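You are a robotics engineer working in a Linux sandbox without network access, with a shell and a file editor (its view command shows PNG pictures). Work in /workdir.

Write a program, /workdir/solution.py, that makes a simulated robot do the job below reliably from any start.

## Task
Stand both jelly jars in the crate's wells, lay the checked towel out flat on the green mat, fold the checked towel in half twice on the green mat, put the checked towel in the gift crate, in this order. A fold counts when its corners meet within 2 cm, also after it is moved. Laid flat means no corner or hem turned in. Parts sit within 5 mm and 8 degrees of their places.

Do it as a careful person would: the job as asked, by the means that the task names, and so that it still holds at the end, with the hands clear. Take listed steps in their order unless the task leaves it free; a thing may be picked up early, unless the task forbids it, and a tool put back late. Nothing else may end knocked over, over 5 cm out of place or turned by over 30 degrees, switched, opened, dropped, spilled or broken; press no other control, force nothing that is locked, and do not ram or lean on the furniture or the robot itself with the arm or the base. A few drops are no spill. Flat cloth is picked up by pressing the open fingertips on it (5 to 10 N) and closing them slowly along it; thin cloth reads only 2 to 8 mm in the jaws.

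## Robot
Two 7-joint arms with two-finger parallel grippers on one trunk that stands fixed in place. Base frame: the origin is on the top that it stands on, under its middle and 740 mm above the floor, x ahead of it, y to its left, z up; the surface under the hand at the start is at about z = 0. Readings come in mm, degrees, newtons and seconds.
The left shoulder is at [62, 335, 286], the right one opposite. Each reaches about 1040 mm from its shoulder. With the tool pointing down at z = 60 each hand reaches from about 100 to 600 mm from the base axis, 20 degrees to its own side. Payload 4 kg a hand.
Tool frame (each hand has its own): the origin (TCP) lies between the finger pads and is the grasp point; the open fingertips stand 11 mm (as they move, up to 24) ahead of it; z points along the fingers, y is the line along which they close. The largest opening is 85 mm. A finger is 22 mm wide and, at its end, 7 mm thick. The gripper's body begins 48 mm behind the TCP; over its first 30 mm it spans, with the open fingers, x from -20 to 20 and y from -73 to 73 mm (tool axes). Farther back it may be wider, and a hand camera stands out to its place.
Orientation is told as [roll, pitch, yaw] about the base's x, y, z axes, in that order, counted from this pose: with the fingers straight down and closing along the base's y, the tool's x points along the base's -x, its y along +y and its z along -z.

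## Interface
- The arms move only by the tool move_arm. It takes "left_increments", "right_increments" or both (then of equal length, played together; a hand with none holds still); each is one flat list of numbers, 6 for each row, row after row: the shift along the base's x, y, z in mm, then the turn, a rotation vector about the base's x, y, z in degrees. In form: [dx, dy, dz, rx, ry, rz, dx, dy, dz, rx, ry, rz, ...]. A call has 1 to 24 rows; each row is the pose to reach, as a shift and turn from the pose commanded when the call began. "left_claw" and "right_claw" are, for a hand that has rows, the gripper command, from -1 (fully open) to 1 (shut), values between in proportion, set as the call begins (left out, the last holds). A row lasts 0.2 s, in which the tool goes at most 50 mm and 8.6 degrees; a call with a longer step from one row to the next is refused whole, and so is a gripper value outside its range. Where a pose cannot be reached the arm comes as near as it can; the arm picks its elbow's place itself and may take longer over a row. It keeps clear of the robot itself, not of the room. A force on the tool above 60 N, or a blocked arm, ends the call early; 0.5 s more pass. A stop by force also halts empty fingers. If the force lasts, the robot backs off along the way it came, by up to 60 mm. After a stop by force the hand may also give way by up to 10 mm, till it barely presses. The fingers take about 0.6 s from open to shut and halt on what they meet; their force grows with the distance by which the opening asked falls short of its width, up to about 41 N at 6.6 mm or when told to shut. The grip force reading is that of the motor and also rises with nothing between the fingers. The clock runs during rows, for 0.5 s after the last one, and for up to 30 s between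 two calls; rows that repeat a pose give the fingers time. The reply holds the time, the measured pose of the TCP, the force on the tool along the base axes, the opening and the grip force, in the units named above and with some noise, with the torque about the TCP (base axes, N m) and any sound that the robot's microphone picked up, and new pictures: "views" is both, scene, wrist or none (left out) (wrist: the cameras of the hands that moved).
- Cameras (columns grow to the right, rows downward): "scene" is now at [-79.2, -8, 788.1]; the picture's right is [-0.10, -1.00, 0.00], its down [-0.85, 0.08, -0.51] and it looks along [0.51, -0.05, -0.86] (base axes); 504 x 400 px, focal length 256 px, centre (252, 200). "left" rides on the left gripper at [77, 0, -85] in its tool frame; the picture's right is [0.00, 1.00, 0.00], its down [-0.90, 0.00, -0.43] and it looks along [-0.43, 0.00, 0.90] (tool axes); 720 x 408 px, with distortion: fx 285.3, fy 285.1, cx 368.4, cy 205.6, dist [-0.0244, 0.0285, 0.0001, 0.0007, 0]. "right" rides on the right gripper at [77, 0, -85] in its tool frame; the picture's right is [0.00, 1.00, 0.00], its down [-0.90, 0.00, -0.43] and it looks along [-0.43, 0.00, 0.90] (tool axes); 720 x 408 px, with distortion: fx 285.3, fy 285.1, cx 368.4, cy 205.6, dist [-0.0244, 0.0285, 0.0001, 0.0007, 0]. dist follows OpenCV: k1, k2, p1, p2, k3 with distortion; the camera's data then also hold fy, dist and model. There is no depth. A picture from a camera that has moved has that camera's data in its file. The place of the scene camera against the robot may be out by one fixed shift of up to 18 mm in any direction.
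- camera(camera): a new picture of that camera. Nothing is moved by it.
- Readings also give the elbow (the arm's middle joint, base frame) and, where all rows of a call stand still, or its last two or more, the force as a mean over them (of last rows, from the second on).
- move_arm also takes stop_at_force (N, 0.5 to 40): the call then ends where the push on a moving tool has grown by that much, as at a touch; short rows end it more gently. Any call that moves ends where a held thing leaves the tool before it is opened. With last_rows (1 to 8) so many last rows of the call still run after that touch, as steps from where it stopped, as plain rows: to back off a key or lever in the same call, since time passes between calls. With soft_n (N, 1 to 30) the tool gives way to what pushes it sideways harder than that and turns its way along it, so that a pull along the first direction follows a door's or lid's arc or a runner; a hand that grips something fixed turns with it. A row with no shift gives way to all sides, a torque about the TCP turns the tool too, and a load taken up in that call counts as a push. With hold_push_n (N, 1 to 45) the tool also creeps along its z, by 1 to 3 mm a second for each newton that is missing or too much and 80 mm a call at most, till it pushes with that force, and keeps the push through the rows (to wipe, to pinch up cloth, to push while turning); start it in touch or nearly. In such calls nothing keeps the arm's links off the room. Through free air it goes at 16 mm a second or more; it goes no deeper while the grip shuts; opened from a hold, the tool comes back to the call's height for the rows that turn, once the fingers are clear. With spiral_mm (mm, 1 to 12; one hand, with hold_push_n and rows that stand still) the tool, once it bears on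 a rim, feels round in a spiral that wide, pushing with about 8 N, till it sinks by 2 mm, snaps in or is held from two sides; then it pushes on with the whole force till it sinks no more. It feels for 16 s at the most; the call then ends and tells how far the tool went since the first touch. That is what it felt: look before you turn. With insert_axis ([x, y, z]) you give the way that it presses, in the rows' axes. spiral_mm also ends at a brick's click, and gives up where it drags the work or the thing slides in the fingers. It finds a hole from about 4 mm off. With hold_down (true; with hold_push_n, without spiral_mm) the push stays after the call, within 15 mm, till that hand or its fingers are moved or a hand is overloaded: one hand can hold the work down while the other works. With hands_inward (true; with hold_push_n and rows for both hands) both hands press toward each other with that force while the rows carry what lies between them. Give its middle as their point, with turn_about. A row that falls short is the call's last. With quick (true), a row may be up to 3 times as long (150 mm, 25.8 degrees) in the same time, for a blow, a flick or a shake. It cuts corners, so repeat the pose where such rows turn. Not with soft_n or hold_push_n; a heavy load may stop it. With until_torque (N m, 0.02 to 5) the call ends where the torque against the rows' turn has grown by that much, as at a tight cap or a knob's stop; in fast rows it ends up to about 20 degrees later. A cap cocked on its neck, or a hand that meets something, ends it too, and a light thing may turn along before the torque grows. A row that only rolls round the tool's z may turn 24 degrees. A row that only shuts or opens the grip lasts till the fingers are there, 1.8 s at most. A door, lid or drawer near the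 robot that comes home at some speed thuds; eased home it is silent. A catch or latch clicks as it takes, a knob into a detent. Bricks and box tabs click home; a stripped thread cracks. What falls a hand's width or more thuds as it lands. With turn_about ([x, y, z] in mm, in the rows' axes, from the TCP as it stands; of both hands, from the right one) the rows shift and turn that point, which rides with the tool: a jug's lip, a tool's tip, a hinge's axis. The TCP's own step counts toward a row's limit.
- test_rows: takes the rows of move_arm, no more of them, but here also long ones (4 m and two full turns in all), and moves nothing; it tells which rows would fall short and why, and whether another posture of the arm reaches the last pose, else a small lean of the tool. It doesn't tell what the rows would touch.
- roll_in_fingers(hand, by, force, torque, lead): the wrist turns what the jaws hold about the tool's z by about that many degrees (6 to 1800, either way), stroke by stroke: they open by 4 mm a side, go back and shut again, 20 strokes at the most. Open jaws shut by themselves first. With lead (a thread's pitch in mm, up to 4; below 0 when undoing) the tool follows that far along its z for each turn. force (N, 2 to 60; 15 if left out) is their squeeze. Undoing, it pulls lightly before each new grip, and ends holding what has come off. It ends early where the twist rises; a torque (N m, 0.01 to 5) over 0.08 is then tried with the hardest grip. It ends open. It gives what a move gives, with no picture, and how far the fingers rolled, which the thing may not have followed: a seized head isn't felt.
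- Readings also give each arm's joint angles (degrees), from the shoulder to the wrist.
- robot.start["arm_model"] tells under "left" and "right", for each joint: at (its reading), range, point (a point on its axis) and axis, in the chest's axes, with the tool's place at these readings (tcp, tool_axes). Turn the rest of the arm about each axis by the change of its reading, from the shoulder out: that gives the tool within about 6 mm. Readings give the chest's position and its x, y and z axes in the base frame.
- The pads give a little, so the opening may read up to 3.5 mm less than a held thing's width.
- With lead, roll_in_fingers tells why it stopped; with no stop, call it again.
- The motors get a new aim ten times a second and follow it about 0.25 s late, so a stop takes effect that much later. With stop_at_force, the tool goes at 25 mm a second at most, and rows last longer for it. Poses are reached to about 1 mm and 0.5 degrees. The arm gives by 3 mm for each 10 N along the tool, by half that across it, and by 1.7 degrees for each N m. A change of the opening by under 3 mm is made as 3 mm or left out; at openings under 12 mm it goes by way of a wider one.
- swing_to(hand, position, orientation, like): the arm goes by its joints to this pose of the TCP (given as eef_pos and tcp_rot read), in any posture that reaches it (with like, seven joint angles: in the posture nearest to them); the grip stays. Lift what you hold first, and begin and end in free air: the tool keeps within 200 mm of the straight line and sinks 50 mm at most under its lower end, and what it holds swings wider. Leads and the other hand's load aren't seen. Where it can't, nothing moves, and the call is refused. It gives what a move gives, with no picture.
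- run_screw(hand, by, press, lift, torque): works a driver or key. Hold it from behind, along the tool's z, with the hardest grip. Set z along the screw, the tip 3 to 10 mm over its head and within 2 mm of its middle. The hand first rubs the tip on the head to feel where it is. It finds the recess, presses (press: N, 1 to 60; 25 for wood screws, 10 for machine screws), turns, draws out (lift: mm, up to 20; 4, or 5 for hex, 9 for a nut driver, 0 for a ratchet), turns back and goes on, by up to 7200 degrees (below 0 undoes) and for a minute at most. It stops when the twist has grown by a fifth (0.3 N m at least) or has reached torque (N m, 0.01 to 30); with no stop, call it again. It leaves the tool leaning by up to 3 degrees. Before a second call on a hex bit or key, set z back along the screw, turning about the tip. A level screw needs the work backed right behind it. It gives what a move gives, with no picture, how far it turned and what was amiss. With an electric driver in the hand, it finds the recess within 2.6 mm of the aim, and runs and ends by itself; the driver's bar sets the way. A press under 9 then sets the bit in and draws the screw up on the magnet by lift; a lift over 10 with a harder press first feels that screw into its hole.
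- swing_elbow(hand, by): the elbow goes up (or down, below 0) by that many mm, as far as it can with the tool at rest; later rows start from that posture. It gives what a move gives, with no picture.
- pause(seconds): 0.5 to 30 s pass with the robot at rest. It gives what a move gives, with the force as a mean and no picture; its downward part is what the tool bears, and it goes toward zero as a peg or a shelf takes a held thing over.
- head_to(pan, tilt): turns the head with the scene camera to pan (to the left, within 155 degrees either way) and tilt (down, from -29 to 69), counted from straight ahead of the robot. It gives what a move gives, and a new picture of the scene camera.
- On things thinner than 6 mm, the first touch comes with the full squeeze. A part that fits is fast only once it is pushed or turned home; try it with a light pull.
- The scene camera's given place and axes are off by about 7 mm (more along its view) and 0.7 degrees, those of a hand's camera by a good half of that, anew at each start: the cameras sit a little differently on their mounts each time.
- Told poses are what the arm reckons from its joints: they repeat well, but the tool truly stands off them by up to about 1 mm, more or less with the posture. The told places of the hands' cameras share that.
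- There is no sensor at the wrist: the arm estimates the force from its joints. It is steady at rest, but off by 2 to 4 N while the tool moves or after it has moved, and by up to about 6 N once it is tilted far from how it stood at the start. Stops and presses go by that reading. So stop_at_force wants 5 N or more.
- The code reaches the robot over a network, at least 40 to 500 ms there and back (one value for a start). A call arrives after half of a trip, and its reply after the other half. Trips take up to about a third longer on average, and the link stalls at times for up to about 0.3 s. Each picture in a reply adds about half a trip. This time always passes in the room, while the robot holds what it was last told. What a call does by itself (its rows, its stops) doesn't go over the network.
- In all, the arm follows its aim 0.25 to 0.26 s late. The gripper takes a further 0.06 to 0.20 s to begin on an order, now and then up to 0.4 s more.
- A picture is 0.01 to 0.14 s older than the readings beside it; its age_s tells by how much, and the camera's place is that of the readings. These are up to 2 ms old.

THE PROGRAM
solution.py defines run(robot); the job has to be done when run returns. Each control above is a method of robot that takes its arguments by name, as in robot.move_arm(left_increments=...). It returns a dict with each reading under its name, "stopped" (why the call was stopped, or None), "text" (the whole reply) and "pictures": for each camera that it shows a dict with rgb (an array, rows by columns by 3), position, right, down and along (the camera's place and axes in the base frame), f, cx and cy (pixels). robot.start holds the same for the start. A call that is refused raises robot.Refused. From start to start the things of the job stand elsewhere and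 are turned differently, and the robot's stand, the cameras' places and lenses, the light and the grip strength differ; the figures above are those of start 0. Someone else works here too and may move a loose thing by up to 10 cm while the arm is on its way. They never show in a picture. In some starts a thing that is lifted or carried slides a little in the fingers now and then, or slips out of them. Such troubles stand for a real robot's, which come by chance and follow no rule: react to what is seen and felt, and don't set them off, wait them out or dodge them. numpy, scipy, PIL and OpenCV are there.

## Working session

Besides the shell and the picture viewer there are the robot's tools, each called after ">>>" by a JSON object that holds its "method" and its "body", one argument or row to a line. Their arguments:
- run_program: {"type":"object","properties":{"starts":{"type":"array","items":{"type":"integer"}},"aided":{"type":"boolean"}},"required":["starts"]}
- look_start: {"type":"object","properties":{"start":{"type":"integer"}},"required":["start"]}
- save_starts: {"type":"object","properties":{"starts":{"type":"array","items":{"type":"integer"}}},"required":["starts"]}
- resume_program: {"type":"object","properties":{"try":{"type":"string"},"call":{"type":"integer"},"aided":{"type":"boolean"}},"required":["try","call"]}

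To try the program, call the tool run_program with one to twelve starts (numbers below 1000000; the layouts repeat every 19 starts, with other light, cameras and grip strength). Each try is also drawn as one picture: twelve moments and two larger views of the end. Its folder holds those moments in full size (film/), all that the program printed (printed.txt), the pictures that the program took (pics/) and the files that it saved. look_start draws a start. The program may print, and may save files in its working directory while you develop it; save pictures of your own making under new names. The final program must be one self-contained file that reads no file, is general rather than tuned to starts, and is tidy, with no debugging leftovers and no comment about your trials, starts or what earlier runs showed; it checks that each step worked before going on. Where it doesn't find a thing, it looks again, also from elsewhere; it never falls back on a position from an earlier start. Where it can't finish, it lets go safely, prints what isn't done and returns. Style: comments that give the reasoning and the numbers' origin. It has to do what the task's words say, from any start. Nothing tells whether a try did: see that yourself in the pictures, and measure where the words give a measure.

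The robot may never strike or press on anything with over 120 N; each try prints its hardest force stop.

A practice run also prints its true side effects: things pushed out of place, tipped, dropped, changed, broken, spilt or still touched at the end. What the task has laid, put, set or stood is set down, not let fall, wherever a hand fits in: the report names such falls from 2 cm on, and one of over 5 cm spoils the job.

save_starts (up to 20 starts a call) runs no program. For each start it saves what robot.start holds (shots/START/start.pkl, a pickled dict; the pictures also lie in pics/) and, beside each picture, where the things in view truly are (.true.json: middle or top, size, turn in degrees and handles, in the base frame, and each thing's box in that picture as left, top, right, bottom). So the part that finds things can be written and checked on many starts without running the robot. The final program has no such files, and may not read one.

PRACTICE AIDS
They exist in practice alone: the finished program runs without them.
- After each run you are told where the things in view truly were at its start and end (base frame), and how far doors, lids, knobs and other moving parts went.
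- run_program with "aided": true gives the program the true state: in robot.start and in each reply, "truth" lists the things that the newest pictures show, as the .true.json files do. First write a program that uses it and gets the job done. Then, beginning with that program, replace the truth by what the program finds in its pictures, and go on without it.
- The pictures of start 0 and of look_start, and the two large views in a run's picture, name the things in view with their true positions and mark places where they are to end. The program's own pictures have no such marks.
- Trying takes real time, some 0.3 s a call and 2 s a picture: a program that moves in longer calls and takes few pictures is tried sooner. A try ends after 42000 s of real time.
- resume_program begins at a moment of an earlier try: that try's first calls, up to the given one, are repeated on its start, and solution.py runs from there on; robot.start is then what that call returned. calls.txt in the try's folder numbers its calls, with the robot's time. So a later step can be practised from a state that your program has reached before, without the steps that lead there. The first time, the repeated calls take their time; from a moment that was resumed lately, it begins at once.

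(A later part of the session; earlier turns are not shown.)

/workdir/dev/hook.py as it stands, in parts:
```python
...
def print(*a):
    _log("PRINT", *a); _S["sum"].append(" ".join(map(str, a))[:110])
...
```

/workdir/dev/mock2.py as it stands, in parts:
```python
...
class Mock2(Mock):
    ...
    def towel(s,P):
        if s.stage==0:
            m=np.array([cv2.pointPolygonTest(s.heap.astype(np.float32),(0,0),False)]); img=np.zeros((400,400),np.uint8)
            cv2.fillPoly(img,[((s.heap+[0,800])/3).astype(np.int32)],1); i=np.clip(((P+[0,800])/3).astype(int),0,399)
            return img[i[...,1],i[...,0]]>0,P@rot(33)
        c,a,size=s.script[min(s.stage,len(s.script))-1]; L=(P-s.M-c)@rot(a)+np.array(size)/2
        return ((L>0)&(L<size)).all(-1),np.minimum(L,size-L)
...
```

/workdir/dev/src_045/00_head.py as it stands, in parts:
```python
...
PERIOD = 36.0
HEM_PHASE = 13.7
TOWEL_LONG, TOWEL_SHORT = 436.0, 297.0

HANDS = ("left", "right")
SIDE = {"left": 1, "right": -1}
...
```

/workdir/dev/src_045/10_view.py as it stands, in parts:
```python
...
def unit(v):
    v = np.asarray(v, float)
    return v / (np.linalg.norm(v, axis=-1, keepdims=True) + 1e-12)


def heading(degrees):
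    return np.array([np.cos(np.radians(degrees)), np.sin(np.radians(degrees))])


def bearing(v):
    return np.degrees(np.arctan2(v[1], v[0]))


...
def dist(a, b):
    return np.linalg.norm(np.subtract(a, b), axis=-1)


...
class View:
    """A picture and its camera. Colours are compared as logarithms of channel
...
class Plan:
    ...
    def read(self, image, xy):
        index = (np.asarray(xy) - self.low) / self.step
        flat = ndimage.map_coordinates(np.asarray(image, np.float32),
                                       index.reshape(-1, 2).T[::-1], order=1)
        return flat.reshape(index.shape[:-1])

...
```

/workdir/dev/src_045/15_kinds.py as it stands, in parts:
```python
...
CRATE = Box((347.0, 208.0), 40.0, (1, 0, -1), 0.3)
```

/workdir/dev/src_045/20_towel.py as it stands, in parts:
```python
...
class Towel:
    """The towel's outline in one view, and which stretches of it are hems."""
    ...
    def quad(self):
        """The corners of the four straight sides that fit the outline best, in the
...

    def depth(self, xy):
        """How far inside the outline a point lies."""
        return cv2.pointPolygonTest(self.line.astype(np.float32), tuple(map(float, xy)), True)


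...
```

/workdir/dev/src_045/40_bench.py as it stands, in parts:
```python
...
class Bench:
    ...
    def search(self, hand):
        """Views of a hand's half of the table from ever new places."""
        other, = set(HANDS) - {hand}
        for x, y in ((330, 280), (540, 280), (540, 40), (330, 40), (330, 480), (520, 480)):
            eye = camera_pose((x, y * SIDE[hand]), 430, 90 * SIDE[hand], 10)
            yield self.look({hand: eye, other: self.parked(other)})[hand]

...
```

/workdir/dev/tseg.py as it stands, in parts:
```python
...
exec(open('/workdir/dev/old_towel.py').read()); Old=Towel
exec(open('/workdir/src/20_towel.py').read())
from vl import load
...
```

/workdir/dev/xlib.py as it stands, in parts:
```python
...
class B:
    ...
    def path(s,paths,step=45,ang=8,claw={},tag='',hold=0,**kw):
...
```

View /workdir/view/m.png

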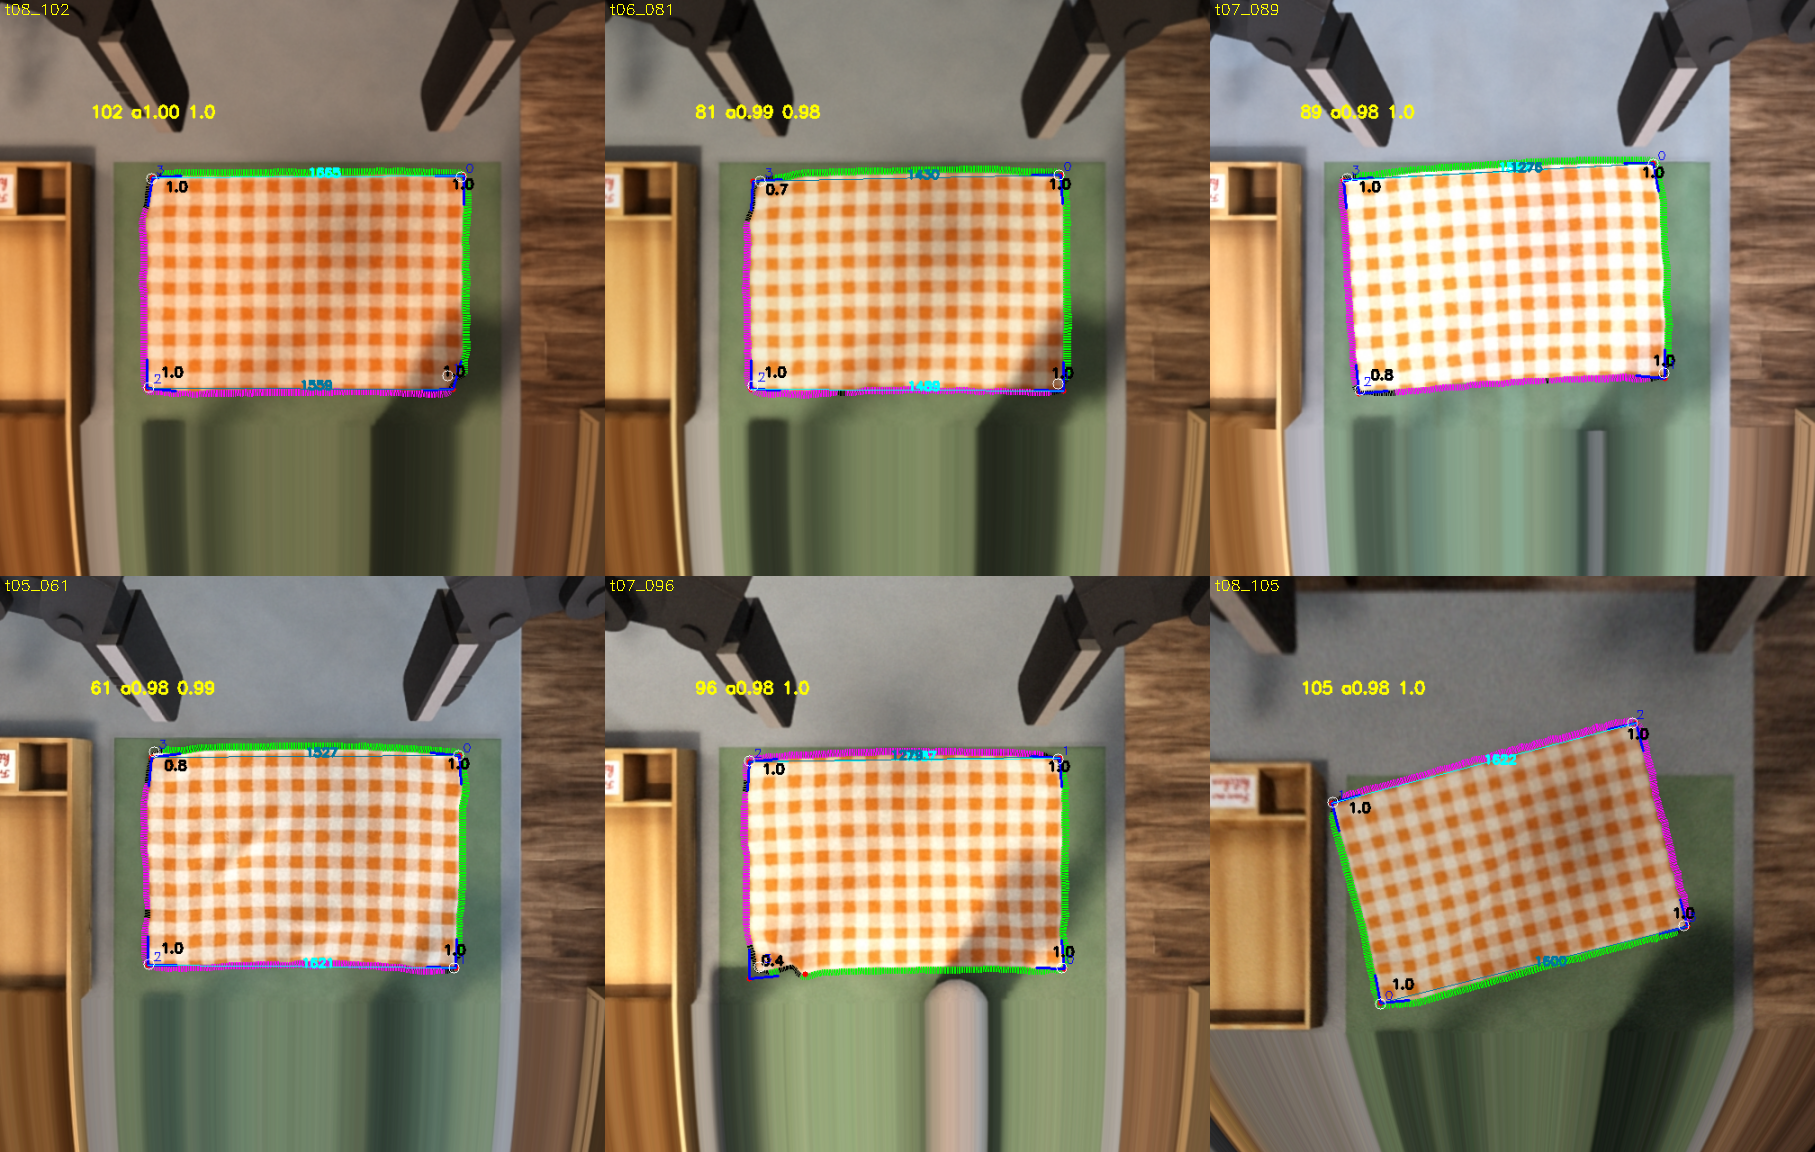

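```bash
cd /workdir; python3 - <<'E'
s=open('src/20_towel.py').read()
s=s.replace('''    def depth(self, xy):
        """How far inside the outline a point lies."""
        return cv2.pointPolygonTest(self.line.astype(np.float32), tuple(map(float, xy)), True)
''','''    def corner_frame(self, number):
        """A corner of the quad, and the ways from it along the long and the short side."""
        corners = self.quad()
        return corners[number], unit(corners[[3 - number, number ^ 1]] - corners[number])

    def stripes(self, corner, ways):
        """The two sets of stripes near a corner: the direction across each, and how
        far from the corner the middle of a dyed stripe lies, give or take whole periods."""
        offsets = self.plan.xy - corner
        weight = np.maximum(1 - (dist(offsets, 56 * ways.sum(0)) / 48) ** 2, 0)
        near = weight > 0
        dye = np.minimum(self.dye[near], 1.6)
        dye = weight[near] * (dye - np.average(dye, weights=weight[near]))
        normals, depths = [], []
        for way in ways:
            trials = heading(bearing(way) + np.arange(-12, 12.1, 0.5)).T
            waves = dye @ np.exp(2j * np.pi / PERIOD * offsets[near] @ trials.T)
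            best = np.abs(waves).argmax()
            normals.append(trials[best])
            depths.append(np.angle(waves[best]) * PERIOD / (2 * np.pi))
        return np.array(normals), np.array(depths)

    def first_stripes(self, number):
        """Which of the two possible depths the first dyed stripes have at a corner of the flat towel."""
        _, depths = self.stripes(*self.corner_frame(number))
        return STRIPE_DEPTHS + PERIOD / 2 * np.round((depths - STRIPE_DEPTHS) / (PERIOD / 2))

    def top_corner(self, number, first_stripes):
        """Where the top layer's own corner lies. Against the layers below its edge
        hardly shows, but its checks tell, if it is at most 28 mm inside the outline."""
        corner, ways = self.corner_frame(number)
        normals, depths = self.stripes(corner, ways)
        return corner + np.linalg.solve(normals, (depths - first_stripes + 8) % PERIOD - 8)
''')
open('src/20_towel.py','w').write(s)
s=open('src/00_head.py').read()
s=s.replace("TOWEL_LONG, TOWEL_SHORT = 436.0, 297.0\n","TOWEL_LONG, TOWEL_SHORT = 436.0, 297.0\nSTRIPE_DEPTHS = np.array([TOWEL_LONG, TOWEL_SHORT]) / 2 % PERIOD + PERIOD / 4\n")
open('src/00_head.py','w').write(s)
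E
grep -n "\.depth(" src/*.py
cat > dev/tcorner.py <<'E'
import sys,glob,json,cv2,re,numpy as np,types
np.set_printoptions(precision=1,suppress=True,linewidth=200)
M=types.ModuleType('m'); exec(''.join(open(f).read() for f in sorted(glob.glob('/workdir/src/[012]*.py'))),M.__dict__)
def load(run,call,z,cam='right'):
    L=open(f'/workdir/runs/{run}/log.txt').read()
    m=re.search(r"'%s': array\(\[(.*?)\]"%cam,L); mount=np.array(eval('['+m[1]+']')) if m else np.array([-0.9,-0.2,5,-0.3,-0.1,-0.2])
    fs=[f for f in sorted(glob.glob(f'/workdir/runs/{run}/p*_look_{cam}.png')) if int(f.split('/')[-1][1:4])<=call]; f=fs[-1]
    J=json.load(open(f[:-4]+'.json')); p=J['cam']; p['rgb']=cv2.imread(f)[...,::-1]; v=M.View(p,cam,mount)
    t=[t for t in J['truth'] if 'towel' in t['name']][0]
    cr=[c for c in J['truth'] if c['name']=='gift crate']; keep=[(np.r_[cr[-1]['centre'][:2],0.],M.CRATE.size+24)] if cr and 'centre' in cr[-1] and cam=='right' else []
    return M.Towel(v,t['centre'][:2],z,keep),np.array(t['own_corners'],float)
if __name__=='__main__':
  for run in sorted(glob.glob('/workdir/runs/037_*')):
    run=run.split('/')[-1]
    for call,a in re.findall(r'TOWEL (\d+) area (\S+)',open(f'/workdir/runs/{run}/log.txt').read()):
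        if float(a)<.955: continue
        t,c=load(run,int(call),3.0); out=[]
        for k in range(4):
            q=t.quad()[k]; tr=c[M.dist(c[:,:2],q).argmin()]; fs=t.first_stripes(k); p=t.top_corner(k,fs); ways=t.corner_frame(k)[1]
            out.append(f"{(fs%36).astype(int)} e{np.round(ways@(tr[:2]-p)).astype(int)} z{tr[2]:.0f} q{M.dist(t.line,q).min():.0f} g{-cv2.pointPolygonTest(t.line.astype(np.float32),tuple(map(float,p)),True):.0f}")
        print(run[4:],call,' | '.join(out))
E
python3 dev/tcorner.py
```

```text
start1 80 [29 13] e[1 2] z8 q1 g2 | [29 31] e[2 2] z4 q6 g5 | [11 31] e[9 2] z7 q4 g9 | [11 13] e[1 3] z5 q5 g4
start1 96 [29 13] e[3 1] z8 q3 g2 | [29 31] e[3 3] z2 q4 g6 | [11 31] e[2 1] z4 q3 g5 | [11 13] e[ 0 -1] z5 q5 g2
start1 105 [29 13] e[1 3] z8 q2 g2 | [29 31] e[2 2] z4 q6 g6 | [11 31] e[ 1 -1] z6 q2 g2 | [11 13] e[-1  7] z4 q7 g7
start10 62 [29 13] e[3 5] z12 q4 g3 | [29 31] e[0 0] z3 q5 g2 | [11 31] e[3 0] z3 q4 g3 | [11 13] e[3 3] z9 q2 g1
start11 89 [11 13] e[ 0 -2] z3 q4 g2 | [11 31] e[ 6 12] z1 q13 g15 | [29 31] e[52 56] z1 q32 g40 | [29 13] e[7 4] z15 q8 g5
start11 96 [11 13] e[2 2] z3 q1 g5 | [11 31] e[7 5] z3 q11 g10 | [29 31] e[2 0] z3 q8 g4 | [29 13] e[13  7] z12 q7 g9
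start18 61 [11 31] e[2 1] z7 q1 g2 | [11 13] e[3 1] z3 q10 g5 | [29 13] e[7 0] z7 q8 g5 | [29 31] e[0 0] z3 q1 g2
start18 83 [11 31] e[2 1] z7 q1 g3 | [11 13] e[2 1] z3 q8 g4 | [29 13] e[5 6] z6 q6 g7 | [29 31] e[1 0] z3 q2 g1
start2 54 [11 31] e[6 1] z4 q9 g6 | [11 13] e[3 5] z1 q13 g8 | [29 13] e[5 5] z2 q11 g9 | [29 31] e[ 1 -2] z3 q7 g3
start2 95 [11 31] e[8 4] z3 q11 g9 | [11 13] e[6 1] z1 q4 g6 | [29 13] e[2 9] z2 q8 g10 | [29 31] e[ 1 -1] z9 q6 g1
start2 102 [11 31] e[19 19] z3 q15 g16 | [11 13] e[2 0] z3 q5 g4 | [29 13] e[5 5] z4 q8 g7 | [29 31] e[2 2] z6 q3 g1
start2 117 [11 31] e[6 2] z3 q8 g6 | [11 13] e[ 3 12] z1 q15 g13 | [29 13] e[ 3 11] z3 q11 g12 | [29 31] e[0 0] z6 q3 g0
start3 65 [29 13] e[4 4] z8 q3 g3 | [29 31] e[2 3] z7 q8 g3 | [11 31] e[7 2] z7 q7 g6 | [11 13] e[7 3] z3 q4 g8
start4 98 [11 31] e[4 3] z10 q2 g2 | [11 13] e[5 3] z4 q11 g5 | [29 13] e[0 2] z5 q6 g3 | [29 31] e[2 2] z3 q3 g3
start5 81 [11 31] e[5 7] z13 q2 g1 | [11 13] e[ 4 -1] z3 q11 g5 | [29 13] e[10  4] z3 q15 g11 | [29 31] e[1 6] z3 q6 g4
start5 96 [11 31] e[5 5] z13 q6 g5 | [11 13] e[ 2 13] z1 q7 g13 | [29 13] e[27 30] z1 q33 g27 | [29 31] e[3 2] z3 q7 g4
start5 105 [11 31] e[5 3] z12 q4 g4 | [11 13] e[1 2] z1 q9 g5 | [29 13] e[12  2] z3 q14 g12 | [29 31] e[2 6] z3 q10 g7
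start7 62 [29 13] e[1 2] z4 q2 g2 | [29 31] e[3 0] z3 q7 g4 | [11 31] e[1 3] z6 q6 g3 | [11 13] e[6 2] z3 q5 g7
start9 89 [11 31] e[2 3] z8 q2 g2 | [11 13] e[3 4] z4 q12 g7 | [29 13] e[ 3 -2] z12 q5 g-1 | [29 31] e[0 2] z6 q1 g1
start9 112 [11 31] e[1 3] z7 q1 g2 | [11 13] e[2 2] z4 q10 g6 | [29 13] e[5 3] z4 q6 g8 | [29 31] e[0 2] z6 q3 g2
```

```bash
cd /workdir; cat > dev/s_tmp.py <<'E'
import sys; sys.path.insert(0,'dev')
from tcorner import *
fs=np.array([29,13.5])
for run,call in (('065_start7',25),('065_start7',34),('063_start7',24),('057_start7',99),('053_start7',98)):
  try:
    for z in (8.,10.,12.):
        t,c=load(run,call,z); print(run,call,z,t.top_corner(2,fs),t.quad()[2],c.astype(int).tolist())
  except Exception as e: print(run,e)
t,c=load('039_start7',79,6.); print(c.astype(int).tolist(), t.quad()); print(t.top_corner(2,fs+18), t.top_corner(1,fs+[0,18]))
E
python3 dev/s_tmp.py
```

```text
065_start7 25 8.0 [450.7 -53. ] [450.4 -38.3] [[447, -39, 3], [452, -43, 8], [446, -41, 8], [448, -52, 9]]
065_start7 25 10.0 [450.2 -53.1] [449.1 -39. ] [[447, -39, 3], [452, -43, 8], [446, -41, 8], [448, -52, 9]]
065_start7 25 12.0 [449.6 -53.4] [448.1 -39.5] [[447, -39, 3], [452, -43, 8], [446, -41, 8], [448, -52, 9]]
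065_start7 34 8.0 [450.8 -43.6] [450.2 -37.8] [[447, -39, 3], [452, -43, 7], [447, -40, 8], [448, -44, 9]]
065_start7 34 10.0 [450.6 -43.8] [449.1 -38.8] [[447, -39, 3], [452, -43, 7], [447, -40, 8], [448, -44, 9]]
065_start7 34 12.0 [449.7 -44.2] [448.2 -39.1] [[447, -39, 3], [452, -43, 7], [447, -40, 8], [448, -44, 9]]
063_start7 24 8.0 [442.1 -47.2] [450.2 -22.2] [[447, -39, 3], [452, -44, 7], [441, -29, 12], [439, -47, 11]]
063_start7 24 10.0 [441.6 -47.5] [449.4 -23. ] [[447, -39, 3], [452, -44, 7], [441, -29, 12], [439, -47, 11]]
063_start7 24 12.0 [441.  -48.1] [448.1 -23.7] [[447, -39, 3], [452, -44, 7], [441, -29, 12], [439, -47, 11]]
057_start7 'Towel' object has no attribute 'line'
053_start7 98 8.0 [285.6 -16.9] [304.8  19.5] [[331, -37, 5], [334, -36, 3], [382, 69, 6], [366, 78, 22]]
053_start7 98 10.0 [285.9 -16.1] [305.6  19.3] [[331, -37, 5], [334, -36, 3], [382, 69, 6], [366, 78, 22]]
053_start7 98 12.0 [286.1 -15.3] [305.2  19.4] [[331, -37, 5], [334, -36, 3], [382, 69, 6], [366, 78, 22]]
[[282, -97, 3], [305, -195, 3], [237, -201, 3], [225, -116, 3]] [[ 236.5 -205.5]
 [ 477.8 -224. ]
 [ 468.   -46.5]
 [ 247.3  -20.6]]
[467.2 -44.6] [ 467.6 -226.1]
```

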